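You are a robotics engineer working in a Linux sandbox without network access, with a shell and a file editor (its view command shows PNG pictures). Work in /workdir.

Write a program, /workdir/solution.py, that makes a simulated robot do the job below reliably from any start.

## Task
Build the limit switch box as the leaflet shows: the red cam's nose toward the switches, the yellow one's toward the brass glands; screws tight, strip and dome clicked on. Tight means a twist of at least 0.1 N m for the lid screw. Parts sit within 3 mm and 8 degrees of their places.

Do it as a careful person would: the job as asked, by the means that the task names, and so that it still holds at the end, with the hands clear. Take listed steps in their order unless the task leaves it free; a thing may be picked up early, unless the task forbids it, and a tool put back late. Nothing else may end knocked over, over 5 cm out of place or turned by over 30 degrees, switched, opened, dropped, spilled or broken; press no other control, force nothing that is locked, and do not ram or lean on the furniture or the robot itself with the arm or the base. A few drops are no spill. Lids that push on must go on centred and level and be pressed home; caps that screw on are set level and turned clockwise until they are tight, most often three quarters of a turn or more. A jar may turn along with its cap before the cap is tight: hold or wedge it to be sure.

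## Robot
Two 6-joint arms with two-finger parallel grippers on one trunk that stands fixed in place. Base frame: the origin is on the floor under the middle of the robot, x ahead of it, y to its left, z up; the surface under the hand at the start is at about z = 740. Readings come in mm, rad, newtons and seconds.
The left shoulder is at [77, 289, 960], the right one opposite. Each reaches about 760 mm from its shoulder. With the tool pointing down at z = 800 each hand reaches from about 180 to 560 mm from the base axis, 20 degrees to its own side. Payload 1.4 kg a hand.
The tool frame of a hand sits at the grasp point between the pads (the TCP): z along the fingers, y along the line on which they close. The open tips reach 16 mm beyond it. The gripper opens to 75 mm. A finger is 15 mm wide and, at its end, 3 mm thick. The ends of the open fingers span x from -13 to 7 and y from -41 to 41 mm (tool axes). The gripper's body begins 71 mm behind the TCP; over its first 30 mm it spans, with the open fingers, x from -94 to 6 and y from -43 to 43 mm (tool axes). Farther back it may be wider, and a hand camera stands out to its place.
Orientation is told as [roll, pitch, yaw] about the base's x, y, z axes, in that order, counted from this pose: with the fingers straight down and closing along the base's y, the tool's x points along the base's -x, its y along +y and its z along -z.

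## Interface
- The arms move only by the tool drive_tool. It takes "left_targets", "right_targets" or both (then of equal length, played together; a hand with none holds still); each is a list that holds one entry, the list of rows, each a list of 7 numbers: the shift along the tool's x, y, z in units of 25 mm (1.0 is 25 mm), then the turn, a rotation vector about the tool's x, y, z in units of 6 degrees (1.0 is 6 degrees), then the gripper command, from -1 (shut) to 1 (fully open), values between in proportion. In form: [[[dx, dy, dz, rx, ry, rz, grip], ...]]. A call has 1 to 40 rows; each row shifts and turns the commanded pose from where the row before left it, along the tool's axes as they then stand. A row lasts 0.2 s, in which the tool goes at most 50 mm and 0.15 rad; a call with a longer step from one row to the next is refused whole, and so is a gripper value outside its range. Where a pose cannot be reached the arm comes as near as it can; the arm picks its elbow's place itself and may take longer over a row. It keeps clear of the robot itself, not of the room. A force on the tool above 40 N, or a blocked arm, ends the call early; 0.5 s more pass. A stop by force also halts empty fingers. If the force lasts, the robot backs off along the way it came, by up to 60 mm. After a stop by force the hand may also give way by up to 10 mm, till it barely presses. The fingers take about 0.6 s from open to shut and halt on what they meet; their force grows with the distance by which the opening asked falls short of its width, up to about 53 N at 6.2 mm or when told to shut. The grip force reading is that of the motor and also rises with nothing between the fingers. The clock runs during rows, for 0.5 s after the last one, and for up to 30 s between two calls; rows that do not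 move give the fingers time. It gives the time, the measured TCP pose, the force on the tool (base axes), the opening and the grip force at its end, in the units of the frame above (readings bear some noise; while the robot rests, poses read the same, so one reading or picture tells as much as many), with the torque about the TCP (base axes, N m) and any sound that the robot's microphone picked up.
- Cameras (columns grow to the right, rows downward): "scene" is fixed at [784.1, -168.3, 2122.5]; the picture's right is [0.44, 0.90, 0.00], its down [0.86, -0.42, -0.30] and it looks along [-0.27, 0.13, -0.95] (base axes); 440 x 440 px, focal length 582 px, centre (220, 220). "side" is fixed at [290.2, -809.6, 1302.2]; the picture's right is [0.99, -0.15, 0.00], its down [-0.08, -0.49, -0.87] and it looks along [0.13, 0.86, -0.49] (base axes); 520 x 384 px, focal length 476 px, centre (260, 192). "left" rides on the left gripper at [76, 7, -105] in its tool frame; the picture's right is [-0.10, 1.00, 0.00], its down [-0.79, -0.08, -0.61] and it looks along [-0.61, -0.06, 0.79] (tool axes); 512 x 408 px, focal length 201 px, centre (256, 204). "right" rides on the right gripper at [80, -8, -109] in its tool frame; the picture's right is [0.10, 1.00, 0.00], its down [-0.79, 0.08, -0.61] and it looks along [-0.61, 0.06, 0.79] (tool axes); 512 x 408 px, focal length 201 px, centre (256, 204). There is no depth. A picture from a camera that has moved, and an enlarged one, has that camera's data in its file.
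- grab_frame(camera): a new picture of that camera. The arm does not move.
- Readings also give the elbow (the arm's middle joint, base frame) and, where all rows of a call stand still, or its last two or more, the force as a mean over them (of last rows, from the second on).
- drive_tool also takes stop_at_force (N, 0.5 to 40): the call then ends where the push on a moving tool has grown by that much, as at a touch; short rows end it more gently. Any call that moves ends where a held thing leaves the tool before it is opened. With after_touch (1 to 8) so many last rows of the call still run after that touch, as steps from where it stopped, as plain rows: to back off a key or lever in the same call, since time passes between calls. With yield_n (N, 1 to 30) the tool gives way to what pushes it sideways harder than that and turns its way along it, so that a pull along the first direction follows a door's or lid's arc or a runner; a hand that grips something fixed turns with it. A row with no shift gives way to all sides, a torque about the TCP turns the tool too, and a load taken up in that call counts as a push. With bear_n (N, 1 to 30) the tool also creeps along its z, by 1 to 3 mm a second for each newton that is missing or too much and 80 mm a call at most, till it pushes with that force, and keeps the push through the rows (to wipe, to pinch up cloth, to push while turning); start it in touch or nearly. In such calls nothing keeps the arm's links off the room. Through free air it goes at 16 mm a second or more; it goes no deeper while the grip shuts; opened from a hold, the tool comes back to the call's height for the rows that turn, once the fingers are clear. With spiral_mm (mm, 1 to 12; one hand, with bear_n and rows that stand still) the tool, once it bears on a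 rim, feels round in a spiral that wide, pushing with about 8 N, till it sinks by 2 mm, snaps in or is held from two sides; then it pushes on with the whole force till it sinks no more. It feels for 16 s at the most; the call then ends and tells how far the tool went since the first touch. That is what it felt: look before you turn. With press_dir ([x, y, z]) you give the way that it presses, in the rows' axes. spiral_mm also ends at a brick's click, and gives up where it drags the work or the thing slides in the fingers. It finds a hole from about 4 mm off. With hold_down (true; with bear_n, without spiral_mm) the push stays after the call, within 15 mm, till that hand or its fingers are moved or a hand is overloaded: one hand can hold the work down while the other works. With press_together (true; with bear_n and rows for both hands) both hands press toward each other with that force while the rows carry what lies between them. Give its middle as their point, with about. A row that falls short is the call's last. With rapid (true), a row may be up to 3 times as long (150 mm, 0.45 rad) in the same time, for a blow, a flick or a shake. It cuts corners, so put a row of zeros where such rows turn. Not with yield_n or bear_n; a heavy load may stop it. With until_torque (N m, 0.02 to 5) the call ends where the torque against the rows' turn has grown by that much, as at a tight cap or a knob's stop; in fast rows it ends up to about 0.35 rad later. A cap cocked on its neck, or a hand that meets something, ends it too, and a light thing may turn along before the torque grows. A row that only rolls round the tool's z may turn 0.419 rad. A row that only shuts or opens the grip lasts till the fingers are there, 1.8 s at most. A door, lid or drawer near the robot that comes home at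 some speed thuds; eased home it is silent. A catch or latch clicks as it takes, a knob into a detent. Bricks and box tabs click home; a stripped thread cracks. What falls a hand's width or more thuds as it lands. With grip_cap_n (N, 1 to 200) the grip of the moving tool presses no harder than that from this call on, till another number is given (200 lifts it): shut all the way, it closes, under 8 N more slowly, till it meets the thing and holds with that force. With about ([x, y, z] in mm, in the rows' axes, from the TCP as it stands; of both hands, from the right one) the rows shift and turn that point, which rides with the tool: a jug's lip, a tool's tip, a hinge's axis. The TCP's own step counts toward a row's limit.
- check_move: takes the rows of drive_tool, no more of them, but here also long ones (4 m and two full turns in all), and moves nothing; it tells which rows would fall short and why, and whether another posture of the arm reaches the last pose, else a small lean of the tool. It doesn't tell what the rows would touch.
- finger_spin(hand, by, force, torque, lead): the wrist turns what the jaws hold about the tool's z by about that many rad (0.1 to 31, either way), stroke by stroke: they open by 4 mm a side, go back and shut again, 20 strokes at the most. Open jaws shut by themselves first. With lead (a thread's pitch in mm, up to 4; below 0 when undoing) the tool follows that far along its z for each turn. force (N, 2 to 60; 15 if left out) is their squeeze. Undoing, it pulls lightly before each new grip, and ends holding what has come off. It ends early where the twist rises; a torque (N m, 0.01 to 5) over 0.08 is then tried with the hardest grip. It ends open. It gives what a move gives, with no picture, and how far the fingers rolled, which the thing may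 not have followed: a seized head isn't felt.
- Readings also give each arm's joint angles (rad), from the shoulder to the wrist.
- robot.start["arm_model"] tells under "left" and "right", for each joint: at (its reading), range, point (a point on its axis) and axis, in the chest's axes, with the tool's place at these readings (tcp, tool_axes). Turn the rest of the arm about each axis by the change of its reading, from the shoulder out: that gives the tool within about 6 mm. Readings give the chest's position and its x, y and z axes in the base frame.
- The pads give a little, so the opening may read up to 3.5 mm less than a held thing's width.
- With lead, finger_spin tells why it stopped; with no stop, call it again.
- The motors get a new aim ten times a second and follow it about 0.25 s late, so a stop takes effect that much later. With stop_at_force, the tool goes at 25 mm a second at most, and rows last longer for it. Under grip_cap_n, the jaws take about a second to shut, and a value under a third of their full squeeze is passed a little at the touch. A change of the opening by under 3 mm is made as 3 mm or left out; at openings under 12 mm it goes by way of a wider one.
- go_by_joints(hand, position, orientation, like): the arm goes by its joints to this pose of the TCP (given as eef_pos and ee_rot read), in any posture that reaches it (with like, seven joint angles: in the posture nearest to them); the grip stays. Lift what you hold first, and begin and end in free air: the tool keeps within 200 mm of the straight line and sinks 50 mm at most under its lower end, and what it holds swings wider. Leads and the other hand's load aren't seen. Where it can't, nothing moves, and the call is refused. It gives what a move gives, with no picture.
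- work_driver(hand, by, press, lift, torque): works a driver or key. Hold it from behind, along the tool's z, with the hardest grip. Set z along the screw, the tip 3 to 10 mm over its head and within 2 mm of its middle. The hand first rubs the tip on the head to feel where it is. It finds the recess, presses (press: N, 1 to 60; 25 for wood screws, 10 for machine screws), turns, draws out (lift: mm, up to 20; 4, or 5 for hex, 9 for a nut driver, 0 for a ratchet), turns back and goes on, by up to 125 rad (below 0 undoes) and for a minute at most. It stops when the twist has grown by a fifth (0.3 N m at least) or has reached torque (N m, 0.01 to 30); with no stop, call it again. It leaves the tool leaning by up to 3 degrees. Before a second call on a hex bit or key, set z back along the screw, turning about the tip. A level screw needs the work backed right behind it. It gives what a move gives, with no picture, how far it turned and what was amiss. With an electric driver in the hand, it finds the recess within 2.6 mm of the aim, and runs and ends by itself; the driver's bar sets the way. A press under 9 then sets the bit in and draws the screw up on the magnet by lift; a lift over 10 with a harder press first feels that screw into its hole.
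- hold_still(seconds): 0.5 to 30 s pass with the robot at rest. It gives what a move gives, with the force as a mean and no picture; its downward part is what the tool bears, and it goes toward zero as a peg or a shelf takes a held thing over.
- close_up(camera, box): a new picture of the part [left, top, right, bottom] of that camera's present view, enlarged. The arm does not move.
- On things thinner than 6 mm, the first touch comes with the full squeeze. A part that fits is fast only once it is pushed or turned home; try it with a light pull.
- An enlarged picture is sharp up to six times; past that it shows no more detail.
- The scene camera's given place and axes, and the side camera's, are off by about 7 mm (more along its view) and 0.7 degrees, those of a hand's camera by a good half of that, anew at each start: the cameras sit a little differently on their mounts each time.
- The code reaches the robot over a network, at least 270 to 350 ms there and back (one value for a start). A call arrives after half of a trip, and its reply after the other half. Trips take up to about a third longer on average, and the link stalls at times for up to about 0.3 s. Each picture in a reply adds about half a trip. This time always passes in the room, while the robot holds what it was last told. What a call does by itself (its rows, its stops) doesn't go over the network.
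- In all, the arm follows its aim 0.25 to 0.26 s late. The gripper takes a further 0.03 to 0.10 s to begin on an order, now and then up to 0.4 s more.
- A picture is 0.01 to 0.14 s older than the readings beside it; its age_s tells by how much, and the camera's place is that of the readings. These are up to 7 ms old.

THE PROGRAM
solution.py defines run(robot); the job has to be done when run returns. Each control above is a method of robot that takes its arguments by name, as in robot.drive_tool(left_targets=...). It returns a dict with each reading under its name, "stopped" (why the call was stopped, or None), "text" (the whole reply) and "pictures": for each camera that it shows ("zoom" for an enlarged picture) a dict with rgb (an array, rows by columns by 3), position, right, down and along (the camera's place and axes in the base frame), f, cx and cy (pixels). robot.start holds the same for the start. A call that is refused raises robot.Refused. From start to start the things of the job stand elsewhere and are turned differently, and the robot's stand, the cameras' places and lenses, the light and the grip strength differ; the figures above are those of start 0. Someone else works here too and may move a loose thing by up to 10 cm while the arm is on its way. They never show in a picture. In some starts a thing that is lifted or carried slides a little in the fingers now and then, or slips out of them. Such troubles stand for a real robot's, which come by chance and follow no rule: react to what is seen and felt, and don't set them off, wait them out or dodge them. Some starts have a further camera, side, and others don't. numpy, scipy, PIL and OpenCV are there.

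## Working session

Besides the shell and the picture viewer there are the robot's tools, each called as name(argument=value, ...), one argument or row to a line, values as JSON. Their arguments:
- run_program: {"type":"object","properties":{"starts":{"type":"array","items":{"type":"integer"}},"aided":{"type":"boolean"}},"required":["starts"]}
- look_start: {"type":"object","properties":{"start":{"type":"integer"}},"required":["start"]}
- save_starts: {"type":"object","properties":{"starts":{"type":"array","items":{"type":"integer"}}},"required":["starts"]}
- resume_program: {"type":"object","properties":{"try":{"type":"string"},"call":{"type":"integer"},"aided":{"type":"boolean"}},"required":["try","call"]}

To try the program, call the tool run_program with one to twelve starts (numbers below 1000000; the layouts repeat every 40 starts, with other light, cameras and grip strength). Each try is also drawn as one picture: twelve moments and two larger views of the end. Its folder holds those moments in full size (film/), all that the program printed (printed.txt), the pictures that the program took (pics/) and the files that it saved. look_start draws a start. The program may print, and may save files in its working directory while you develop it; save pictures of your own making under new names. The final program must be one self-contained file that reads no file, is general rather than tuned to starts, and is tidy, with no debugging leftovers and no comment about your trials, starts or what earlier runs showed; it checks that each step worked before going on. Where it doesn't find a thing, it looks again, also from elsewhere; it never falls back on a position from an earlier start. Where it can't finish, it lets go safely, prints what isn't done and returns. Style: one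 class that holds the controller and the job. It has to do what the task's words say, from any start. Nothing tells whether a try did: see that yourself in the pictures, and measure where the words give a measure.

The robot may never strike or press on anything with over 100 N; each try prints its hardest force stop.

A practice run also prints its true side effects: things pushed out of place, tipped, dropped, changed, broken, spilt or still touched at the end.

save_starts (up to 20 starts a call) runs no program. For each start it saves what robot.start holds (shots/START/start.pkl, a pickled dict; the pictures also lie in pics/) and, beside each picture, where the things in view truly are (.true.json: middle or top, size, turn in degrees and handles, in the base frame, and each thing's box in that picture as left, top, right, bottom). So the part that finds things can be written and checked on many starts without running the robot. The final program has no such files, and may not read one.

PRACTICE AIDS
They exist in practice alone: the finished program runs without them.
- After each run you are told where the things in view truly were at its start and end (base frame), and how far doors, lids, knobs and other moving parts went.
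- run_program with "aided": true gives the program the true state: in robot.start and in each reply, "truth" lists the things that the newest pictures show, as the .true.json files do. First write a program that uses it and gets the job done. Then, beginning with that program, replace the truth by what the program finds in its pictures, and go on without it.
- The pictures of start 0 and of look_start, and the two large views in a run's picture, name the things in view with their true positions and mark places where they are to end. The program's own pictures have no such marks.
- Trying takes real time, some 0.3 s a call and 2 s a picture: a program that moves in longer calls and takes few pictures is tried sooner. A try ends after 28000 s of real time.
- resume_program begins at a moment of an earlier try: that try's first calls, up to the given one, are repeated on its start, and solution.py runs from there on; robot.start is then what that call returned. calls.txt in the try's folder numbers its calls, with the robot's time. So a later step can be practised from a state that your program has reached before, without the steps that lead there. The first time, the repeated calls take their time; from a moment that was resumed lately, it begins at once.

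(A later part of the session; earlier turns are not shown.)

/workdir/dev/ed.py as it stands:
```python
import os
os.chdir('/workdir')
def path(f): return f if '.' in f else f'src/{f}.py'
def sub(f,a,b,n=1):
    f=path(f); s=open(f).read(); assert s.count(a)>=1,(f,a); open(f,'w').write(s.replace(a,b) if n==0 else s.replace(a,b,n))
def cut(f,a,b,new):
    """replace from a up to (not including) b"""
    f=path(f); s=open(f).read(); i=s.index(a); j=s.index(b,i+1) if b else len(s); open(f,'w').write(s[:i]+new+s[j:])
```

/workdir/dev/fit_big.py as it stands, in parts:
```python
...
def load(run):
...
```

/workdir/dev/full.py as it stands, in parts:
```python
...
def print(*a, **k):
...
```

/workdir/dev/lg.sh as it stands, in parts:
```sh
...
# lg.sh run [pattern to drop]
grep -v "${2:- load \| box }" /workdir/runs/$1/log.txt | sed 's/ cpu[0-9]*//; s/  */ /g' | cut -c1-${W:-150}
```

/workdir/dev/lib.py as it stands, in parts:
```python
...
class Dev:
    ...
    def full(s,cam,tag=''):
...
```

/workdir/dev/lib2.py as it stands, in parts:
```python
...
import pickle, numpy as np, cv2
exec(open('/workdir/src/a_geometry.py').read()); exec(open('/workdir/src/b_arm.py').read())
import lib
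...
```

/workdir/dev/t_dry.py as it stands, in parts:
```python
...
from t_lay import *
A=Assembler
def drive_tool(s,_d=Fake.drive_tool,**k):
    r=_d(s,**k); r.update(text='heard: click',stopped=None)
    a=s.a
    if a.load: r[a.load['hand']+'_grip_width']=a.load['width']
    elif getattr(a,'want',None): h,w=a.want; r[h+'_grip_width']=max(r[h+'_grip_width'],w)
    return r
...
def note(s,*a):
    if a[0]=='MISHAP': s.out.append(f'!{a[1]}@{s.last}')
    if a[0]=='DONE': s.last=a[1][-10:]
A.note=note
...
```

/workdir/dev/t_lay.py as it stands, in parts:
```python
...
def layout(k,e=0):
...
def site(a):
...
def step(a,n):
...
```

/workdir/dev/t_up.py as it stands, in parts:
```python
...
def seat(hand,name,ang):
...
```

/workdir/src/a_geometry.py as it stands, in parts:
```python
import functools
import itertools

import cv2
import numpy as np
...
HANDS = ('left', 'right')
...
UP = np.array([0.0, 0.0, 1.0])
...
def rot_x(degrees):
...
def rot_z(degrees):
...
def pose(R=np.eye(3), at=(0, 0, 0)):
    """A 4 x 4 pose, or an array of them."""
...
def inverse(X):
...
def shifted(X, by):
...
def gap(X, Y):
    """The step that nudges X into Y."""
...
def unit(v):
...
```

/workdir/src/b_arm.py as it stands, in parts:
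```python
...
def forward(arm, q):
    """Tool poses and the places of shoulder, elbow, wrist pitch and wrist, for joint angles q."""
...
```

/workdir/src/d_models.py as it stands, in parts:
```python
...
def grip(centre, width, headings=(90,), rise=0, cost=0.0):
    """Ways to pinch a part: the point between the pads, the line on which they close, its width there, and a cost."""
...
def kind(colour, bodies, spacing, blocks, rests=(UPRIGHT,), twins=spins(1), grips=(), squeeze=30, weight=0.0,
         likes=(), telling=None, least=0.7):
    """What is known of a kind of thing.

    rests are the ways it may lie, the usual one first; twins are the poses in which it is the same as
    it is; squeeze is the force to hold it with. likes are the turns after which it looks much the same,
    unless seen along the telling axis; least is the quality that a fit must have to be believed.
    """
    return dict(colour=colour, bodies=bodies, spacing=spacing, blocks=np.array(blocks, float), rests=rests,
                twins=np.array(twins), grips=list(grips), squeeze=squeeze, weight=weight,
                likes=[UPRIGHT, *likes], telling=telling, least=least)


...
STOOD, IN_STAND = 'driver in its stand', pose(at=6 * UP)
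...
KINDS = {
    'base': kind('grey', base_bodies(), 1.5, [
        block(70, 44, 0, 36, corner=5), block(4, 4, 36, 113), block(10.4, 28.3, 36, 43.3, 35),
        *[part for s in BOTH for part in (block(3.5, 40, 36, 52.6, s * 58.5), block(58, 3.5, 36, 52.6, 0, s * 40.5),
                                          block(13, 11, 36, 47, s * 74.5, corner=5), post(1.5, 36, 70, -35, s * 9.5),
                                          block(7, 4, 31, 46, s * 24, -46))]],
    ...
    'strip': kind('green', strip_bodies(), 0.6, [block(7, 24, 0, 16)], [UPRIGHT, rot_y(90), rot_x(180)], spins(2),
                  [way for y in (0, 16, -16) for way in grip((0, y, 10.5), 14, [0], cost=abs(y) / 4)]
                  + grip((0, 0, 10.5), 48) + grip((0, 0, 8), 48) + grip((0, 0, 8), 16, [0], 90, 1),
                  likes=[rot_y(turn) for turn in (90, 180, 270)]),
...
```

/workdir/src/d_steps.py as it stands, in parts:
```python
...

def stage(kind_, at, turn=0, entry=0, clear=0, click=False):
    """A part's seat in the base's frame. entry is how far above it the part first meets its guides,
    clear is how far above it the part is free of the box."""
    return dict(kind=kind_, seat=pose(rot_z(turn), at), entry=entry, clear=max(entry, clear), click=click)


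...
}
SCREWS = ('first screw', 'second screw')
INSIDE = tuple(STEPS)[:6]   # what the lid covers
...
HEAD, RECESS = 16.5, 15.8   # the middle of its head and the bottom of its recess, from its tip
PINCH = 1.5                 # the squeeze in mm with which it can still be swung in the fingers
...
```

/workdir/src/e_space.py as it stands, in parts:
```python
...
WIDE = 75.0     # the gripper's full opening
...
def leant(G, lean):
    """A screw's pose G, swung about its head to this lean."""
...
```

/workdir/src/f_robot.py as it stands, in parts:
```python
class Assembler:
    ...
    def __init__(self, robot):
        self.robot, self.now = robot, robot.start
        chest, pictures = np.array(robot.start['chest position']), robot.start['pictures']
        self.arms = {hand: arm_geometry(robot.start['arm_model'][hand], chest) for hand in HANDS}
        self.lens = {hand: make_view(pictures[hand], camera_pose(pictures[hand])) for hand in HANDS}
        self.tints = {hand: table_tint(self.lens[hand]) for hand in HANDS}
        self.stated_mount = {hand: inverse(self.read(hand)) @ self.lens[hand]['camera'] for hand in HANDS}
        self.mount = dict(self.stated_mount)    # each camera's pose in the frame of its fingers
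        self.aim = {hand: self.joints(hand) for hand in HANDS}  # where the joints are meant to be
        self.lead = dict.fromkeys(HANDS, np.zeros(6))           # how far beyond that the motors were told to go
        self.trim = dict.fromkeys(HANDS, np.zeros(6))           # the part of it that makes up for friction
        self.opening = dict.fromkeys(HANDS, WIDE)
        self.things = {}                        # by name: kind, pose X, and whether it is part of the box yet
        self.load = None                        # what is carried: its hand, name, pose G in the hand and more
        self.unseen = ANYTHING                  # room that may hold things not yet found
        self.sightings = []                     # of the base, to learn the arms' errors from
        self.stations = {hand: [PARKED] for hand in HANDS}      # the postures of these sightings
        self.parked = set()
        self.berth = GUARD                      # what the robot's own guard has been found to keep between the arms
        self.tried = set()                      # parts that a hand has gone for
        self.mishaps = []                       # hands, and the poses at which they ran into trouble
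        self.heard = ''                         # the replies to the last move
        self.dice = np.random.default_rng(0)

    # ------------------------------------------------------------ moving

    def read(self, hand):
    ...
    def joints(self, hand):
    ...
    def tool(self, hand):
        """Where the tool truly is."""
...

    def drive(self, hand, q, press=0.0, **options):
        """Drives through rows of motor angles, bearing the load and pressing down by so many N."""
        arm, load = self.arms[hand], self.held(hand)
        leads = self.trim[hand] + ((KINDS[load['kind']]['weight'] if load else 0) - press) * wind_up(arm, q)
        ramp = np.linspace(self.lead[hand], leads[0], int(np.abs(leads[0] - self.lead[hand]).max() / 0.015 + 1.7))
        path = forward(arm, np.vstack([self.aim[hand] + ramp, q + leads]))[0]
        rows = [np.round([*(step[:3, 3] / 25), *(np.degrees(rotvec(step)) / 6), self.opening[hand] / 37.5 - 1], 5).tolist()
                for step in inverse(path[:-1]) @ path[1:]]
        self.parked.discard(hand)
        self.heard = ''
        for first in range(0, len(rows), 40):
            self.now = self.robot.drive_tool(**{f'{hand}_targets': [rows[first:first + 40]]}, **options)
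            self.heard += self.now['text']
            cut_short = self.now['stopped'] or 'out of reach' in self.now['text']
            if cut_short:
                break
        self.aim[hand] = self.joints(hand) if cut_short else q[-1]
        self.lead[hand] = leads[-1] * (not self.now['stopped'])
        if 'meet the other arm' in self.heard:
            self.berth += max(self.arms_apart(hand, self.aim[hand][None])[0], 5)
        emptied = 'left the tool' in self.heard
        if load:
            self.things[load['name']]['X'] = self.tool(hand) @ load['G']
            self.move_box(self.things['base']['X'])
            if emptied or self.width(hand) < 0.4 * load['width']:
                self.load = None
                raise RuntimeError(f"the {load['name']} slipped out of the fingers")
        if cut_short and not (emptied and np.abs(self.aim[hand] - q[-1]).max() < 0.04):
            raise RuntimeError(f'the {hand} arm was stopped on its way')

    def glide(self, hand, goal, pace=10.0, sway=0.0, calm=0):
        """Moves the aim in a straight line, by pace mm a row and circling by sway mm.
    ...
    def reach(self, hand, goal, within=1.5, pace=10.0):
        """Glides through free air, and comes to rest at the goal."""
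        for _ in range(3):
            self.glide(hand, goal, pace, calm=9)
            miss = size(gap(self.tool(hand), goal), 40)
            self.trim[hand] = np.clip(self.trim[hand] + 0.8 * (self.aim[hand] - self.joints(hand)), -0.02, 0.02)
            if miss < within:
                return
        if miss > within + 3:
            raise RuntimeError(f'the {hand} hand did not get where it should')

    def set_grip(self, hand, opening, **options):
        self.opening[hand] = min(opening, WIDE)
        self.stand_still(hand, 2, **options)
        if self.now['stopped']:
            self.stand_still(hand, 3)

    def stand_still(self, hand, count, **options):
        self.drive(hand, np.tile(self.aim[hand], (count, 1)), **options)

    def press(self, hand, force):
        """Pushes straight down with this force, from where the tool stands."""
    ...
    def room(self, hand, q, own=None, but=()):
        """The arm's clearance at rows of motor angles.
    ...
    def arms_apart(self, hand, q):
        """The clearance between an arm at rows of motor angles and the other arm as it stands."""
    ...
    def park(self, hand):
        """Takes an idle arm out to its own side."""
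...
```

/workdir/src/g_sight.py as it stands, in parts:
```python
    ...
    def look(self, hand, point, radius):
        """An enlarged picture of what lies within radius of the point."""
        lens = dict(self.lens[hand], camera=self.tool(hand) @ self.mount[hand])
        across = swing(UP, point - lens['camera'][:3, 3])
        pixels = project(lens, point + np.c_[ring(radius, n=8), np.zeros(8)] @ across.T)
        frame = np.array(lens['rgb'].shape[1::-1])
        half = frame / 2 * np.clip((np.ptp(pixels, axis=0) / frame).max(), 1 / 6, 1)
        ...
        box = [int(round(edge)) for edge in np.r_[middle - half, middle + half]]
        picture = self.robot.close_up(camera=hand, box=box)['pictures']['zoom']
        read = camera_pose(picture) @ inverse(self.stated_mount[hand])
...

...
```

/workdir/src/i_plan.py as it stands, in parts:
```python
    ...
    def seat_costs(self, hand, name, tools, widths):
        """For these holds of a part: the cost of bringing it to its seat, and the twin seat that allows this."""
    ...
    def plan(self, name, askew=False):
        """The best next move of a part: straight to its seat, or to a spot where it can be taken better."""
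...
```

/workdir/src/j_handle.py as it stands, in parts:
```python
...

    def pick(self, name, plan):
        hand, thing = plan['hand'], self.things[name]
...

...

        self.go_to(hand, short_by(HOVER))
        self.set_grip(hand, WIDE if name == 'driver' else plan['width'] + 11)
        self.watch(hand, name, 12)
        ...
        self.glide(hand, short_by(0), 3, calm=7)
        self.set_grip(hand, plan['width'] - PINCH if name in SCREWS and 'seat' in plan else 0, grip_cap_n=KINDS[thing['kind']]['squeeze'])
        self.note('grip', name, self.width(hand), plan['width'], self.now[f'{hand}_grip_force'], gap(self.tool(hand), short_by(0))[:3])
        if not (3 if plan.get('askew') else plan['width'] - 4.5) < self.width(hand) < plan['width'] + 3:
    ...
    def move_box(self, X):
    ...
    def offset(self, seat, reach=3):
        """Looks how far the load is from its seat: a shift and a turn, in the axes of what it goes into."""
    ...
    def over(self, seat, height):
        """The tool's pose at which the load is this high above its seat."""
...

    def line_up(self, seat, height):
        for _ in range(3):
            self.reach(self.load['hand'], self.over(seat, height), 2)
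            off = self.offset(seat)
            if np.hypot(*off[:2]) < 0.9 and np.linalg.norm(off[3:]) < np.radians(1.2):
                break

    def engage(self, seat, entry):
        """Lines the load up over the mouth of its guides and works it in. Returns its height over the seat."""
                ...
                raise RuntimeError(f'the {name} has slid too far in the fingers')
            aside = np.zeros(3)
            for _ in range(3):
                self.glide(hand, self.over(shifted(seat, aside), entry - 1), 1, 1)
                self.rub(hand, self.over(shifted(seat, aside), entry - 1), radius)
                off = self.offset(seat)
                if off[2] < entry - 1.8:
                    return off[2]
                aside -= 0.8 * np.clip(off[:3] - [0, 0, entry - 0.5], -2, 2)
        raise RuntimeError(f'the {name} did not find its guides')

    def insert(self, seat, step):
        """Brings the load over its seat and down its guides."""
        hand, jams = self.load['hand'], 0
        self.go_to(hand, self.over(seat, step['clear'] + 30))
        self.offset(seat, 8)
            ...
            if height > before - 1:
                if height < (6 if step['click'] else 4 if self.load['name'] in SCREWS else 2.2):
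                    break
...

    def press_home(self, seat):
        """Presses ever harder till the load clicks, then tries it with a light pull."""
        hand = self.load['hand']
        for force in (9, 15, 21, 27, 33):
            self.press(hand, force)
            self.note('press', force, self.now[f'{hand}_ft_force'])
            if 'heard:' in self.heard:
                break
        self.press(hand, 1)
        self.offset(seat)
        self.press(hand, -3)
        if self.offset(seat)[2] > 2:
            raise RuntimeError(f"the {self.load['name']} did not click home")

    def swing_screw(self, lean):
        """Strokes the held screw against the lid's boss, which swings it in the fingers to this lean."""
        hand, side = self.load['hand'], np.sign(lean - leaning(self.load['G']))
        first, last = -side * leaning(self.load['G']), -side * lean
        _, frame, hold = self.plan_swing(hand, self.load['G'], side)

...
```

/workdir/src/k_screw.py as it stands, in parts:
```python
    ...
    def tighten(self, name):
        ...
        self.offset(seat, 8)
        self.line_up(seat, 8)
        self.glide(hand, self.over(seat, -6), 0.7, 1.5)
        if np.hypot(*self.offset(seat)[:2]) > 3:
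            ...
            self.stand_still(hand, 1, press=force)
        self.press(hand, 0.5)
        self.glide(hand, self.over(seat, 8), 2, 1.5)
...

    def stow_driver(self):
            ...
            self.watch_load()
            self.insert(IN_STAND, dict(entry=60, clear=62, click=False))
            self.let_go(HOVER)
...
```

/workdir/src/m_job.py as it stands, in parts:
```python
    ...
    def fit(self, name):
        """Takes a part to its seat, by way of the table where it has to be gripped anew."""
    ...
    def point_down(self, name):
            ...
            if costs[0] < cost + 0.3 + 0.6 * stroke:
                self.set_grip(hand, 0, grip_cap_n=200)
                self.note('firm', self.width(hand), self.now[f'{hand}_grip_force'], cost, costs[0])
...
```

```bash
cd /workdir/dev; cat > e_tmp.py <<'EOF'
from ed import *
sub('d_models',"likes=(), telling=None, least=0.7):","likes=(), least=0.7):")
sub('d_models',"""likes are the turns after which it looks much the same,
    unless seen along the telling axis; least is the quality that a fit must have to be believed.""","""likes are the turns after which it looks much the same;
    least is the quality that a fit must have to be believed.""")
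sub('d_models',"telling=telling, ","")
sub('d_models',"grip((0, y, 10.5), 14, [0], cost=abs(y) / 4)]\n                  + grip((0, 0, 10.5), 48)","grip((0, y, 12), 14, [0], cost=abs(y) / 4)]\n                  + grip((0, 0, 12), 48)")
sub('a_geometry',"import itertools\n","import itertools\nimport re\n")
# steps
cut('d_steps',"def stage(","SCREWS =",'''def stage(kind_, at, turn=0, entry=0, clear=0, play=2.2, click=False):
    """A part's seat in the frame of what it goes into. entry is how far above it the part first meets its guides,
    clear is how far above it the part is free of the box, play is how far above it the part may come to rest."""
    return dict(kind=kind_, seat=pose(rot_z(turn), at), entry=entry, clear=max(entry, clear), play=play, click=click)


STEPS = {
    'lower switch': stage('switch', (-35, 0, 40), entry=30),
    'spacer': stage('spacer', (-35, 0, 50), entry=20),
    'upper switch': stage('switch', (-35, 0, 56), entry=14),
    'red cam': stage('red cam', (0, 0, 40), 180, entry=73),
    'yellow cam': stage('yellow cam', (0, 0, 56), -90, entry=57),
    'strip': stage('strip', (35, 0, 39.8), entry=4.2, clear=13, play=6, click=True),
    'lid': stage('lid', (0, 0, 48), entry=21, clear=65),
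    'first screw': stage('screw', (78, 0, 44), entry=9.6, clear=25, play=4),
    'second screw': stage('screw', (-78, 0, 44), entry=9.6, clear=25, play=4),
    'drum': stage('drum', (0, 0, 101.5), entry=11.5),
    'dome': stage('dome', (0, 0, 101), entry=24.5, play=6, click=True),
}
STOWING = stage('driver', IN_STAND[:3, 3], entry=60, clear=62, play=5)
''')
# sounds
sub('f_robot',"        self.heard = ''                         # the replies to the last move\n","        self.sound = None                       # the last one heard\n")
sub('f_robot',"""        self.heard = ''
        for first in range(0, len(rows), 40):
            self.now = self.robot.drive_tool(**{f'{hand}_targets': [rows[first:first + 40]]}, **options)
            self.heard += self.now['text']
""","""        for first in range(0, len(rows), 40):
            self.now = self.listen(self.robot.drive_tool(**{f'{hand}_targets': [rows[first:first + 40]]}, **options))
""")
sub('f_robot',"if 'meet the other arm' in self.heard:","if 'meet the other arm' in self.now['text']:")
sub('f_robot',"emptied = 'left the tool' in self.heard","emptied = 'left the tool' in self.now['text']")
sub('f_robot',"    def drive(self, hand",'''    def listen(self, reply):
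        self.sound = [self.sound, *re.findall('snap|pop|click', reply['text'].partition('heard:')[2])][-1]
        return reply

    def drive(self, hand''')
sub('g_sight',"self.robot.close_up(camera=hand, box=box)['pictures']['zoom']","self.listen(self.robot.close_up(camera=hand, box=box))['pictures']['zoom']")
sub('f_robot',"""        if miss > within + 3:
""","""        self.note('miss', gap(self.tool(hand), goal) * [1, 1, 1, 57, 57, 57], self.aim[hand], self.aim[hand] - self.joints(hand), self.now[f'{hand}_ft_force'])
        if miss > within + 3:
""")
# pick
sub('j_handle',"self.set_grip(hand, WIDE if name == 'driver' else plan['width'] + 11)","self.set_grip(hand, WIDE if name == 'driver' else plan['width'] + 11, grip_cap_n=KINDS[thing['kind']]['squeeze'])")
sub('j_handle',"""        self.set_grip(hand, plan['width'] - PINCH if name in SCREWS and 'seat' in plan else 0, grip_cap_n=KINDS[thing['kind']]['squeeze'])
""","""        if name in SCREWS and 'seat' in plan:
            self.pinch(hand, plan['width'])
        else:
            self.set_grip(hand, 0)
""")
sub('j_handle',"    def pick(self, name, plan):",'''    def pinch(self, hand, width):
        """Takes a thing of this width so lightly that it can still be swung in the fingers."""
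        for attempt in range(3):
            self.set_grip(hand, width - PINCH)
            if self.now[f'{hand}_grip_force'] < 20 or attempt == 2:
                break
            self.set_grip(hand, width + 7)

    def pick(self, name, plan):''')
sub('m_job',"self.set_grip(hand, 0, grip_cap_n=200)","self.set_grip(hand, 0)")
sub('j_handle',"if height < (6 if step['click'] else 4 if self.load['name'] in SCREWS else 2.2):","if height < step['play']:")
sub('j_handle',"        hand, jams = self.load['hand'], 0\n","        hand, jams, self.sound = self.load['hand'], 0, None\n")
cut('j_handle',"    def press_home(","    def swing_screw(",'''    def press_home(self, seat):
        """Presses ever harder till the load snaps in, then tries it with a light pull."""
        hand = self.load['hand']
        for attempt in range(3):
            for force in (9, 14, 18, 22, 27, 33):
                self.press(hand, force)
                self.note('press', force, self.now[f'{hand}_ft_force'])
                if self.sound == 'snap':
                    break
            self.press(hand, force / 3)
            self.press(hand, 1)
            self.offset(seat)
            self.press(hand, -3 if self.sound else -5)
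            if self.offset(seat)[2] < 2 and self.sound in ('snap', None if attempt else 'snap'):
                return
            self.glide(hand, self.over(seat, 0), 1, 1.2)
        raise RuntimeError(f"the {self.load['name']} did not click home")

''')
sub('k_screw',"self.insert(IN_STAND, dict(entry=60, clear=62, click=False))","self.insert(IN_STAND, STOWING)")
cut('k_screw',"        self.line_up(seat, 8)\n","        self.press(hand, 0.5)","""        for _ in range(3):
            self.line_up(seat, 8)
            self.glide(hand, self.over(seat, -6), 0.7, 1.5)
            if np.hypot(*self.offset(seat)[:2]) < 3:
                break
            self.glide(hand, shifted(self.tool(hand), 14 * UP), 3)
        else:
            raise RuntimeError(f'the driver missed the head of the {name}')
        self.sound = None
        self.press(hand, 12)
        for force in np.linspace(12.5, 21, 18):
            self.note('running', (inverse(self.things['base']['X']) @ self.things['driver']['X'])[:3, 3] - seat[:3, 3], self.now[f'{hand}_ft_force'], self.now[f'{hand}_wrist_torque'])
            if self.sound == 'click':
                break
            self.stand_still(hand, 1, press=force)
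        clicked = self.sound == 'click'
""")
EOF
python3 e_tmp.py; grep -n "telling\|heard" ../src/*; for s in 71 78 79; do echo == $s; grep -B14 "driver missed" ../runs/038_start$s/log.txt | sed 's/ cpu[0-9]*//; s/  */ /g' | cut -c1-140; done
```

```text
../src/f_robot.py:27:        self.sound = None                       # the last one heard
../src/f_robot.py:51:        self.sound = [self.sound, *re.findall('snap|pop|click', reply['text'].partition('heard:')[2])][-1]
== 71
[867 1688s] OFFSET [-2.75 -1.05 22.47 -1.71 0.79 0.69] [0.0, -0.1, -3.4]
[870 1694s] load driver 0.93 0.92 [-0.09 -0.06 0.28 -0.28 0.07 -0.31]
[871 1694s] box 0.59 [-0.13 0.38 -0.11 0.11 0.03 0.08] [0.14 0.25 0.17]
[871 1694s] OFFSET [-1.45 3.08 6.92 0.97 0.3 -0.65] [0.8, 0.0, -2.7]
[874 1699s] load driver 0.92 0.88 [-0.15 -0.08 0.3 -0.28 0.03 -0.34]
[875 1699s] box 0.59 [ 0.2 -0.06 -0. 0.01 0.03 -0. ] [0.14 0.26 0.17]
[875 1699s] OFFSET [-0.85 0.78 7.62 0.1 0.18 0.1 ] [1.4, -0.1, -3.1]
[878 1704s] load driver 0.9 0.92 [-3.35 -0.68 2.79 -0.4 -1.78 -1.07]
[878 1704s] SLID [-7.43 -1.17 5.62 0.2 -3.81 -0.61]
[879 1704s] box 0.59 [ 0.02 0.04 0.27 -0.02 -0.02 -0.03] [0.14 0.26 0.17]
[879 1704s] OFFSET [-1.08 -9.38 8.62 -3.8 0.08 0.04] [0.1, -0.3, -3.5]
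[882 1712s] load driver 0.94 0.91 [ 0.93 0.18 -0.76 -0.17 0.46 -0.09]
[883 1712s] box 0.59 [-0.37 -0.27 -0.38 -0.02 0.05 -0.03] [0.14 0.25 0.17]
[883 1712s] OFFSET [ 2.91 -4.46 2.57 -0.98 -0.84 0.08] [-1.8, 0.7, 0.0]
[883 1712s] MISHAP the driver missed the head of the first screw
== 78
[842 1711s] box 0.64 [ 0.95 -1.8 -0.5 -0.59 -0.4 0.11] [0.16 0.18 0.12]
[842 1711s] OFFSET [-0.51 -1.44 20.37 -0.82 -0.38 0.9 ] [-1.9, 0.1, -3.3]
[845 1716s] load driver 0.81 0.79 [ 0.85 0.18 -0.7 0.12 0.58 0.3 ]
[846 1716s] box 0.63 [-0.24 -0.63 0.2 -0.08 -0.02 -0.09] [0.13 0.14 0.11]
[846 1716s] OFFSET [-2.41 -1.79 6.16 -0.64 0.8 -0.07] [0.7, -0.3, -2.9]
[849 1721s] load driver 0.81 0.82 [ 0.29 0.07 -0.13 -0.03 0.17 0.04]
[850 1721s] box 0.63 [ 0.84 0.64 -0.09 -0.02 -0.04 0.11] [0.14 0.15 0.11]
[850 1721s] OFFSET [ 1.13 0.77 7.8 0.04 -0.36 -0.12] [-0.3, 0.2, -4.1]
[853 1727s] load driver 0.82 0.81 [ 0.67 0.16 -0.43 0.15 0.52 0.28]
[854 1727s] box 0.63 [ 0.15 -0. 0.06 0. -0.03 0.01] [0.13 0.15 0.11]
[854 1727s] OFFSET [ 1.45 -0.41 8.29 -0.19 -0.11 -0.42] [0.5, 0.4, -3.7]
[857 1734s] load driver 0.82 0.83 [ 2.38 0.28 -2.51 0.27 1.69 0.49]
[858 1734s] box 0.62 [-0.44 -0.27 -0.34 0.05 0.05 -0.03] [0.12 0.14 0.11]
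[858 1734s] OFFSET [-2.66 -1.81 0.46 -0.66 1.1 -0.38] [-0.8, 1.1, -2.3]
[858 1734s] MISHAP the driver missed the head of the second screw
== 79
[771 1586s] load driver 1.07 1.07 [ 0.04 -0.02 -0.04 0.01 0.01 -0.01]
[771 1586s] SLID [ 0.04 -0.02 -0.02 -0.01 0.02 -0.02]
[772 1586s] box 0.59 [ 0.2 -0.1 -0.34 0.02 0.01 -0.05] [0.18 0.25 0.17]
[772 1586s] OFFSET [ 0.93 -0.2 9.04 0.23 -0.17 0. ] [-0.3, 0.6, -2.9]
[775 1591s] load driver 1.06 1.06 [ 0. -0.01 0.01 -0.01 0.01 -0.01]
[776 1591s] box 0.58 [ 0.26 0.11 0.05 -0.03 -0.01 0.03] [0.18 0.26 0.18]
[776 1591s] OFFSET [ 0.18 1.2 9.15 0.35 -0.18 0.01] [0.3, 0.0, -2.9]
[779 1596s] load driver 1.07 1.07 [-0. -0.03 0.01 0.01 -0. -0.01]
[780 1596s] box 0.6 [-0.24 0.16 -0.03 0.05 0.01 -0.04] [0.18 0.25 0.18]
[780 1596s] OFFSET [-0.17 0.24 7.64 -0.02 -0.17 -0.03] [-1.2, 0.5, -3.8]
[783 1604s] load driver 1.04 1.04 [ 0.04 -0.03 -0.02 0.06 0.02 0.06]
[783 1604s] SLID [-0.07 -0.03 0.07 0.05 -0.04 0.05]
[784 1604s] box 0.57 [-1.41 -1. -0.39 0.01 -0.03 -0.18] [0.18 0.26 0.17]
[784 1604s] OFFSET [-2.83 6.2 2.43 1.18 0.2 0.31] [0.1, -0.9, -0.6]
[784 1604s] MISHAP the driver missed the head of the first screw
```

```bash
cd /workdir/dev; cat > e_tmp.py <<'EOF'
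from ed import *
cut('k_screw',"        for _ in range(3):\n            self.line_up(seat, 8)","        else:\n            raise RuntimeError(f'the driver missed","""        aside = np.zeros(3)
        for _ in range(3):
            self.line_up(seat, 8)
            self.glide(hand, self.over(shifted(seat, aside), -6), 0.7, 1.5)
            off = self.offset(seat)[:2]
            if np.hypot(*off) < 3.5:
                break
            aside[:2] -= unit(off)
            self.glide(hand, shifted(self.tool(hand), 14 * UP), 3)
""")
cut('j_handle',"    def line_up(","    def engage(","""    def line_up(self, seat, height):
        for within in (0.9, 0.9, 2, 2, 2):
            self.reach(self.load['hand'], self.over(seat, height), 2)
            off = self.offset(seat)
            if np.hypot(*off[:2]) < within and np.linalg.norm(off[3:]) < np.radians(1.3 * within):
                break

""")
EOF
python3 e_tmp.py; cat t_lay.py; for p in "72 183" "72 253" "76 580" "79 619"; do set -- $p; echo == $p; grep -B6 "^\[$2 .*MISHAP" ../runs/038_start$1/log.txt | sed 's/ cpu[0-9]*//; s/  */ /g' | cut -c1-160; done
```

```text
from pm import *
from fake import Assembler, Fake
import fake, json
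NAMES = {'switch box base': 'base', 'micro switch': 'switch', 'switch spacer': 'spacer', 'terminal strip': 'strip', 'switch box lid': 'lid',
         'lid screw': 'screw', 'beacon drum': 'drum', 'clear dome': 'dome', 'electric cross screwdriver': 'driver', 'red cam': 'red cam',
         'yellow cam': 'yellow cam', 'leaflet': 'leaflet'}
ST=[pickle.load(open(f,'rb'))[0] for f in sorted(glob.glob('/workdir/runs/035*/state_find_the_things.pkl'))]
def layout(k,e=0):
    seen={}
    for f in sorted(glob.glob(f'/workdir/shots/{k}/pics/*.true.json')):
        for t in json.load(open(f))['things']:
            if t['name'] in NAMES: seen[(t['name'],str(t['centre']))]=t
    T={}
    for t in seen.values(): T.setdefault(NAMES[t['name']],[]).append(t)
    a=Assembler(Fake(k)); S=ST[(k+e)%len(ST)]; a.unseen=LOW_THINGS; a.mount=S['mount']
    for h in HANDS: a.arms[h]['errors']=S['arms'][h]['errors']
    th=a.things
    b=T['base'][0]; th['base']=dict(kind='base',X=pose(rot_z(b['yaw']),[*b['centre'][:2],740]))
    if 'driver' in T:
        d=T['driver'][0]; y=(d['yaw']+90+90)%180-90; X=pose(rot_z(y),[*d['centre'][:2],740])
        th['stand']=dict(kind='stand',X=X); th['driver']=dict(kind='driver',X=X@IN_STAND)
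        th['rib plate']=dict(kind='rib plate',X=X@pose(at=(-150,0,0))); th['tube plate']=dict(kind='tube plate',X=X@pose(at=(-97,-511,0)))
    if 'leaflet' in T:
        t=T['leaflet'][0]; R=rot_z(t['yaw']+90); th['leaflet']=dict(kind='leaflet',X=pose(R,np.r_[t['centre'][:2],740]-100*R[:,0]))
    else:
        P=a.robot.start['pictures']; V=[make_view(P[c],camera_pose(P[c])) for c in ('scene','side')]
        for v in V: v['tint'][:2]=table_tint(v)
        s,X=sweep('leaflet',V,lambda p:a.taken(p)|(p[:,0]<520))
        th['leaflet']=dict(kind='leaflet',X=X,s=s)
    rng=np.random.default_rng(k)
    for n,s in STEPS.items():
        K=s['kind']
        if not T.get(K): th[n]=dict(kind=K,X=resting(K,KINDS[K]['rests'][0],np.array([300,-520+40*(n<'g'),740]))); continue
        t=T[K].pop(0); R=rot_z(t['yaw']+(K=='screw')*127*(1-2*(e%2)))@KINDS[K]['rests'][int(t['tilt']>85 and (K!='screw' or t['tilt']>170))]
        X=resting(K,R,np.array(t['centre'])); X[2,3]+=max(0,t['centre'][2]-apply(X,model_of(K)['middle'])[2]); th[n]=dict(kind=K,X=X)
    return a
def site(a):
    for _ in range(3):
        p=a.plan_site()
        if not p: break
        a.move_box(p['put'])
    X=a.things['base']['X']; return f" [{X[0,3]:.0f},{X[1,3]:.0f},{heading(X):.0f}]"
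def step(a,n):
    out=''; bad=False
    for k in range(4):
        try: p=a.plan(n)
        except RuntimeError as e: out+=f" NONE@{a.things[n]['X'][:2,3].round()}"; bad=True; break
        if 'seat' in p: out+=f" {p['hand'][0]}{p['cost']:.0f}"; break
        out+=f" {p['hand'][0]}-put({p['cost']:.0f}{'ASK' if p['askew'] else ''})"; Y=p['put']; K=KINDS[STEPS[n]['kind']]
        R=min((swing(Y[:3,:3]@tw[:3,:3]@r[2],UP) for r in K['rests'] for tw in K['twins']),key=lambda R:np.linalg.norm(rotvec(R)))
        a.things[n]['X']=pose(R@Y[:3,:3],Y[:3,3])
    a.things[n].update(X=a.things['base']['X']@STEPS[n]['seat'],seat=STEPS[n]['seat'])
    return f' |{n}:'+out if bad or k>1 or p['cost']>8 else ' |'+out.replace(' ','').replace('-put','')
if __name__=='__main__':
  for k in map(int,sys.argv[1:]):
    t0=time.time(); a=layout(k%40,k//40); out=site(a)
    for n in STEPS:
        if n=='lid': out+=site(a)
        if n=='drum' and 'driver' in a.things:
            try: p=a.plan_driver(); out+=f" DRV {p['hand'][0]}{p['cost']:.1f}"
            except RuntimeError: out+=' DRV NONE'
        if n in a.things: out+=step(a,n)
    print(k,out,f'{time.time()-t0:.0f}s',flush=True)
    import resource; print(resource.getrusage(0).ru_maxrss//1000,'MB',end=' ')
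== 72 183
[173 374s] watch base 1.0 0.12 [-0.92 -1.35 0.16]
 [175] drive_tool {'grip_cap_n': 200} None 
[175 380s] grip base 8.0 8 50.6 [-1.12 0.03 -1.36]
[177 385s] sag [-1.69 4.45 -3.95 1.26 0.96 0.33] [-4.0, 5.7, -12.2]
[178 385s] load base 1.0 1.0 [ 1.64 -0.22 0.11 -0.02 0.07 -0.17]
[180 389s] load base 0.98 0.98 [ 1.73 -0.25 0.13 -0.02 0.11 -0.18]
[183 400s] MISHAP the left hand did not get where it should
== 72 253
[244 557s] load lower switch 1.2 1.2 [-0.05 -0.02 1.01 -0.26 -0.07 -0.26]
[245 557s] box 0.65 [-0.2 -1.68 -1.44 -0.28 0.16 -0.2 ] [0.13 0.11 0.16]
[245 557s] OFFSET [-2.79 5.21 67.12 1.15 0.18 0.78] [-2.3, 3.8, -1.1]
[249 568s] load lower switch 1.19 1.2 [-0.09 -0.02 3.2 -0.15 -1.84 -0.1 ]
[250 568s] box 0.61 [ 0.27 0.5 0.06 0.08 -0.05 0.06] [0.14 0.12 0.15]
[250 568s] OFFSET [ 0.13 3.15 40.23 0.02 -1.95 -0.11] [-1.0, 1.6, 0.1]
[253 579s] MISHAP the left hand did not get where it should
== 76 580
[570 1084s] push 10 4.12 [ 33.42 -4.97 115.49] [2.0, 1.2, 0.0]
[571 1085s] push 14 1.91 [ 31.18 -4.87 117.61] [-1.0, 4.2, 0.1]
[572 1087s] push 16.41 -10.71 [ 18.35 -4.01 115.42] [-1.8, 2.3, -0.3]
[575 1091s] load first screw 1.16 1.17 [-1. -0.05 0.08 0.12 0.16 0.29]
[575 1091s] UPEND -5.0 60.07 [ 1.97 0.04 12.04]
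[577 1093s] box 0.61 [ 1.7 1.58 -0.77 0.23 -0.18 0.13] [0.24 0.25 0.28]
[580 1104s] MISHAP the left hand did not get where it should
== 79 619
[610 1257s] load first screw 1.06 1.07 [ 1.25 0.1 1.47 -0.21 1.35 -0.04]
[611 1257s] box 0.66 [ 0.45 0.48 -0.46 0.11 0.05 -0. ] [0.15 0.24 0.15]
[611 1257s] OFFSET [-0.35 4.1 12.02 1. 1.29 0.05] [0.0, 0.9, 3.6]
[615 1268s] load first screw 1.06 0.97 [ 0.48 -0.04 1.96 0.29 -0.01 0.04]
[616 1268s] box 0.68 [-0.22 -0.53 0.98 0.01 -0.12 -0.15] [0.14 0.23 0.15]
[616 1268s] OFFSET [ 1.21 4.92 14.78 1.56 -2.69 0.1 ] [-0.5, 0.0, -0.6]
[619 1279s] MISHAP the left hand did not get where it should
```

```bash
cd /workdir/dev; export OMP_NUM_THREADS=1 OPENBLAS_NUM_THREADS=1; cat > /tmp/a.py <<'EOF'
import pickle,glob,numpy as np
np.set_printoptions(precision=3,suppress=True,linewidth=200)
for s in (69,70,71,72,74,75,76,77,78,79,86):
    T={'left':[],'right':[]}
    for f in sorted(glob.glob(f'/workdir/runs/038_start{s}/views/*.pkl'))[::3]:
        v=pickle.load(open(f,'rb')); t=v['state']['trim'][v['hand']]
        if np.abs(t).max()>0: T[v['hand']].append(t)
    print(s,*[f"{h[0]} {len(T[h])} {np.percentile(np.abs(T[h]),90,axis=0)}" for h in T if T[h]])
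for s,a,b in ((72,240,256),(79,605,622),(76,574,584)):
    for f in sorted(glob.glob(f'/workdir/runs/038_start{s}/views/*.pkl')):
        n=int(f[-8:-4])
        if a<=n<=b:
            v=pickle.load(open(f,'rb')); h=v['hand']; print(s,n,h,v['state']['trim'][h],v['state']['aim'][h])
EOF
python3 /tmp/a.py; grep -n "^ *\(25[0-3]\|61[6-9]\)\b" ../runs/038_start72/calls.txt | head -4 | cut -c1-300
```

```text
69 l 76 [0.008 0.019 0.018 0.015 0.011 0.006] r 14 [0.005 0.011 0.007 0.006 0.009 0.005]
70 l 75 [0.005 0.005 0.014 0.012 0.007 0.005] r 13 [0.003 0.006 0.019 0.019 0.003 0.004]
71 l 76 [0.007 0.006 0.013 0.016 0.011 0.007] r 10 [0.005 0.009 0.02  0.01  0.008 0.007]
72 l 43 [0.004 0.016 0.015 0.01  0.008 0.005] r 11 [0.003 0.005 0.008 0.008 0.003 0.002]
74 l 59 [0.005 0.011 0.017 0.008 0.009 0.004] r 18 [0.005 0.008 0.009 0.006 0.007 0.008]
75 l 55 [0.004 0.009 0.017 0.01  0.005 0.005] r 36 [0.003 0.009 0.015 0.014 0.007 0.005]
76 l 61 [0.007 0.009 0.015 0.013 0.007 0.004] r 27 [0.003 0.005 0.01  0.006 0.005 0.004]
77 l 64 [0.007 0.006 0.012 0.013 0.007 0.005] r 15 [0.002 0.008 0.006 0.007 0.006 0.006]
78 l 61 [0.007 0.009 0.016 0.014 0.006 0.007] r 27 [0.003 0.006 0.007 0.005 0.004 0.003]
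79 l 68 [0.005 0.018 0.02  0.015 0.006 0.008] r 26 [0.005 0.007 0.011 0.005 0.009 0.007]
86 l 112 [0.004 0.012 0.017 0.017 0.006 0.004] r 15 [0.003 0.014 0.01  0.013 0.009 0.004]
72 242 left [ 0.008 -0.007  0.017  0.003  0.009 -0.006] [-0.147  0.39   1.929  0.908  0.034 -1.249]
72 244 left [0. 0. 0. 0. 0. 0.] [-0.775  0.882  1.037  1.306  0.028 -1.627]
72 245 left [0. 0. 0. 0. 0. 0.] [-0.775  0.882  1.037  1.306  0.028 -1.627]
72 249 left [-0.002 -0.017  0.02  -0.015 -0.003  0.   ] [-0.774  0.902  1.086  1.238  0.022 -1.633]
72 250 left [-0.002 -0.017  0.02  -0.015 -0.003  0.   ] [-0.774  0.902  1.086  1.238  0.022 -1.633]
79 606 left [ 0.005 -0.015  0.02  -0.017  0.005 -0.002] [-1.207  0.946  1.069  1.115 -0.004 -0.914]
79 607 left [ 0.005 -0.015  0.02  -0.017  0.005 -0.002] [-1.207  0.946  1.069  1.115 -0.004 -0.914]
79 610 left [ 0.005 -0.015  0.02  -0.017  0.005 -0.002] [-1.204  0.944  1.081  1.109 -0.009 -0.916]
79 611 left [ 0.005 -0.015  0.02  -0.017  0.005 -0.002] [-1.204  0.944  1.081  1.109 -0.009 -0.916]
79 615 left [ 0.005 -0.02   0.02  -0.019  0.002 -0.001] [-1.195  0.943  1.048  1.136 -0.022 -0.925]
79 616 left [ 0.005 -0.02   0.02  -0.019  0.002 -0.001] [-1.195  0.943  1.048  1.136 -0.022 -0.925]
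76 575 left [-0.003 -0.015  0.02  -0.018 -0.003  0.006] [-0.735  0.884  0.855  1.374 -0.009 -1.637]
76 577 left [0. 0. 0. 0. 0. 0.] [-0.709  0.894  0.881  1.338 -0.009 -1.664]
76 584 left [0. 0. 0. 0. 0. 0.] [-0.976  0.532  1.275  1.011  0.118 -1.521]
250:250 569.0 s close_up
251:251 572.5 s drive_tool
252:252 575.8 s drive_tool
253:253 578.8 s drive_tool
```

```bash
cd /workdir/dev; cat > e_tmp.py <<'EOF'
from ed import *
sub('f_robot',"""            self.trim[hand] = np.clip(self.trim[hand] + 0.8 * (self.aim[hand] - self.joints(hand)), -0.02, 0.02)
""","""            trim = self.trim[hand] + 0.8 * (self.aim[hand] - self.joints(hand))
            self.trim[hand] = trim / max(np.abs(trim).max() / 0.06, 1)
""")
sub('dev/t_dry.py',"r.update(text='heard: click',stopped=None)\n    a=s.a","a=s.a; r.update(text='heard: click' if a.load and a.load['name']=='driver' else 'heard: snap',stopped=None)")
sub('dev/t_dry.py',"    if a.load: r[","    r['left_grip_force']=r['right_grip_force']=5\n    if a.load: r[")
sub('dev/t_dry.py',"    if a[0]=='DONE'","    if os.environ.get('V'): print(*a)\n    if a[0]=='DONE'")
sub('dev/t_dry.py',"A=Assembler\n","A=Assembler\nimport os\n")
EOF
python3 e_tmp.py; export OMP_NUM_THREADS=1 OPENBLAS_NUM_THREADS=1; (V=1 python3 t_dry.py 17 > /tmp/d17.txt 2>&1 &) ; V=1 python3 t_dry.py 68 > /tmp/d68.txt 2>&1; sleep 20; grep -v "^OFFSET\|^sag\|^lower\|^press\|^running\|^inspect\|^push" /tmp/d17.txt | cut -c1-200 | tail -40;  grep -v "^OFFSET\|^sag\|^lower\|^press\|^running\|^inspect\|^push" /tmp/d68.txt | cut -c1-200 | tail -30
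```

```text
grip red cam 23 23 5 [-0.  0. -0.]
DONE fit the red cam
PLAN yellow cam left 49.745156918486636 True 28 0.0
grip yellow cam 28 28 5 [ 0. -0.  0.]
PLAN yellow cam left 9.963150270452577 True 28 40.53903982431693
grip yellow cam 28 28 5 [-0. -0. -0.]
PLAN yellow cam left 1.132016659338977 False 29 0.0
grip yellow cam 29 29 5 [0. 0. 0.]
DONE fit the yellow cam
PLAN strip right 0.4692437724026841 False 48 0.0
grip strip 48 48 5 [0. 0. 0.]
DONE fit the strip
SITE 1.4010102984050594 inf [320. -60.] -155.00000000000003 [320. -60.] -155.00000000000003
DONE set the base within reach of the driver
PLAN lid right 0.27999999999999914 False 55 0.0
grip lid 55 55 5 [ 0. -0.  0.]
DONE fit the lid
PLAN first screw left 9.578241478099109 True 11.0 12.000000000000018
grip first screw 11.0 11.0 5 [ 0. -0.  0.]
PLAN first screw left 4.21739383342886 False 11.0 75.0
grip first screw 11.0 11.0 5 [ 0. -0.  0.]
UPEND -2.0 75.0 [ 0.  0. 12.]
UPEND -2.000000000000006 5.000000000000006 [-0.  0. 12.]
UPEND 12.0 4.999999999999994 [-0.  0. 12.]
UPEND -2.0 5.0 [-0.  0. 12.]
UPEND -2.0 5.0 [-0.  0. 12.]
UPEND -2.0 5.0 [-0.  0. 12.]
MISHAP the first screw sits badly in the fingers
PLAN first screw left 4.4340628568934735 False 11.0 75.0
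grip first screw 11.0 11.0 5 [ 0. -0.  0.]
MISHAP the first screw sits badly in the fingers
PLAN first screw left 4.218495963652192 False 11.0 75.0
grip first screw 11.0 11.0 5 [ 0. -0.  0.]
UPEND -2.0 75.0 [ 0.  0. 12.]
UPEND -2.000000000000006 5.000000000000006 [-0.  0. 12.]
UPEND 12.0 4.999999999999994 [-0.  0. 12.]
UPEND -2.0 5.0 [-0.  0. 12.]
UPEND -2.0 5.0 [-0.  0. 12.]
UPEND -2.0 5.0 [-0.  0. 12.]
MISHAP the first screw sits badly in the fingers
grip first screw 11.0 11.0 5 [-0.  0. -0.]
MISHAP the right arm found no way
PLAN first screw right 4.031301082231825 False 11.0 45.0
grip first screw 11.0 11.0 5 [0. 0. 0.]
MISHAP the right arm found no way
PLAN first screw left 4.035100714997159 False 11.0 75.0
grip first screw 11.0 11.0 5 [-0.  0.  0.]
UPEND 22.0 -75.0 [ 0. -0. 14.]
firm 11.0 5 0.5052384757621039 0.403167384715372
DONE fit the first screw
PLAN second screw left 4.299883364331446 False 11.0 75.0
grip second screw 11.0 11.0 5 [-0. -0.  0.]
UPEND 3.0 75.0 [-0.  0. 14.]
firm 11.0 5 1.0446511073816807 0.6327918470257127
DONE fit the second screw
grip driver 42 42 5 [-0.  0. -0.]
DRIVING first screw 1.7649895351759122 29.999999999999993
HOLD [-0. -0. -6. -0.  0.  0.] [0.2, 0.4, 0.3]
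DONE tighten the first screw
DRIVING second screw 1.4855566770759971 29.999999999999993
HOLD [-0. -0. -6.  0.  0.  0.] [0.2, 0.4, 0.3]
DONE tighten the second screw
DONE put the driver back
PLAN drum left 0.31341597064596854 False 38 0.0
grip drum 38 38 5 [ 0. -0. -0.]
DONE fit the drum
PLAN dome left 0.0 False 49 0.0
grip dome 49 49 5 [-0. -0.  0.]
DONE fit the dome
68 cells21 !the right arm found no way@it the lid !the right arm found no way@it the lid !the right arm found no way@it the lid !the right arm found no way@it the lid !the right arm found no way@it th
```

```bash
cd /workdir/dev; export OMP_NUM_THREADS=1 OPENBLAS_NUM_THREADS=1; tail -2 /tmp/d17.txt | cut -c1-600; grep "SITE" /tmp/d68.txt; cat > t_dbg.py <<'EOF'
from t_dry import *
def prep(k,site):
    a=layout(k%40,k//40); a.robot.a=a; a.out=[]; a.nv=[0,0]; a.last=''
    for n in list(STEPS)[:7]: a.things[n]['seat']=STEPS[n]['seat']
    a.move_box(pose(rot_z(site[2]),[site[0],site[1],740]))
    for h in HANDS: a.park(h)
    return a
if __name__=='__main__':
    a=prep(17,(320,-60,-155))
    for z in (11,12,14):
      for w in (10,11):
        G=pose(rot_x(180),(HEAD+z)*UP); leans=np.arange(-20,21,5)
        for h in HANDS: print(z,w,h,a.seat_costs(h,'first screw',inverse(leant(G,leans)),np.full(len(leans),w))[0].round(1))
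EOF
python3 t_dbg.py
```

```text
DONE fit the dome
17 cells21 !the first screw sits badly in the fingers@it the lid !the first screw sits badly in the fingers@it the lid !the first screw sits badly in the fingers@it the lid !the first screw sits badly in the fingers@it the lid !the first screw sits badly in the fingers@it the lid !the first screw sits badly in the fingers@it the lid The box is built. vant [84, 0] calls 777 2005s cpu 85s
SITE 30.56684486462591 3.6719714412759097 [506.  91.] -116.00000000000001 [480.  60.] -140.0
SITE 3.511201925817237 inf [480.  60.] -140.0 [480.  60.] -140.0
SITE 3.511201925817237 2.001680450447421 [480.  60.] -140.0 [420.  90.] -155.00000000000003
SITE 0.9583602987055193 inf [420.  90.] -155.00000000000003 [420.  90.] -155.00000000000003
11 10 left [inf 4.1 inf inf 3.7 2.  2.5 inf inf]
11 10 right [inf inf inf inf inf inf inf inf inf]
11 11 left [inf 4.1 inf inf 3.8 inf 2.5 inf inf]
11 11 right [inf inf inf inf inf inf inf inf inf]
12 10 left [inf 4.  inf inf 3.7 2.  2.2 inf inf]
12 10 right [inf inf inf inf inf inf inf inf inf]
12 11 left [inf 4.  inf inf 3.8 inf 2.2 inf inf]
12 11 right [inf inf inf inf inf inf inf inf inf]
14 10 left [inf 4.2 3.9 inf 3.6 1.9 inf inf inf]
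14 10 right [inf inf inf inf inf inf inf inf inf]
14 11 left [inf 4.2 3.9 inf 3.7 2.  inf inf inf]
14 11 right [inf inf inf inf inf inf inf inf inf]
```

```bash
cd /workdir/dev; export OMP_NUM_THREADS=1 OPENBLAS_NUM_THREADS=1; cat > /tmp/a.py <<'EOF'
import sys; sys.path.insert(0,'/workdir/dev')
from t_dbg import *
a=prep(68,(420,90,-155))
_r=A.route
def route(s,hand,goal):
    w=_r(s,hand,goal)
    if w is None:
        ends=np.array([s.aim[hand],goal]); print(hand,ends.round(2),forward(s.arms[hand],ends)[0][:,:3,3].round(),s.room(hand,ends),s.arms_apart(hand,ends), s.arms[hand]['bend'])
        q=np.linspace(*ends,20); print(s.room(hand,q).round(),s.arms_apart(hand,q).round()); raise SystemExit
    return w
A.route=route
print(a.things['first screw']['X'][:3,3])
a.fit('first screw')
EOF
python3 /tmp/a.py
```

```text
[ 489.38 -382.18  742.55]Traceback (most recent call last):
  File "/tmp/a.py", line 13, in <module>
    a.fit('first screw')
    ~~~~~^^^^^^^^^^^^^^^
  File "cls", line 1162, in fit
  File "cls", line 1184, in point_down
  File "/workdir/dev/t_dry.py", line 40, in swing_screw
    l0=leaning(s.load['G']); _swing(s,lean); s.load['G']=leant(s.load['G'],lean-7*np.sign(lean-l0))
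                             ~~~~~~^^^^^^^^
  File "cls", line 933, in swing_screw
  File "cls", line 206, in go_to
RuntimeError: the right arm found no way
```

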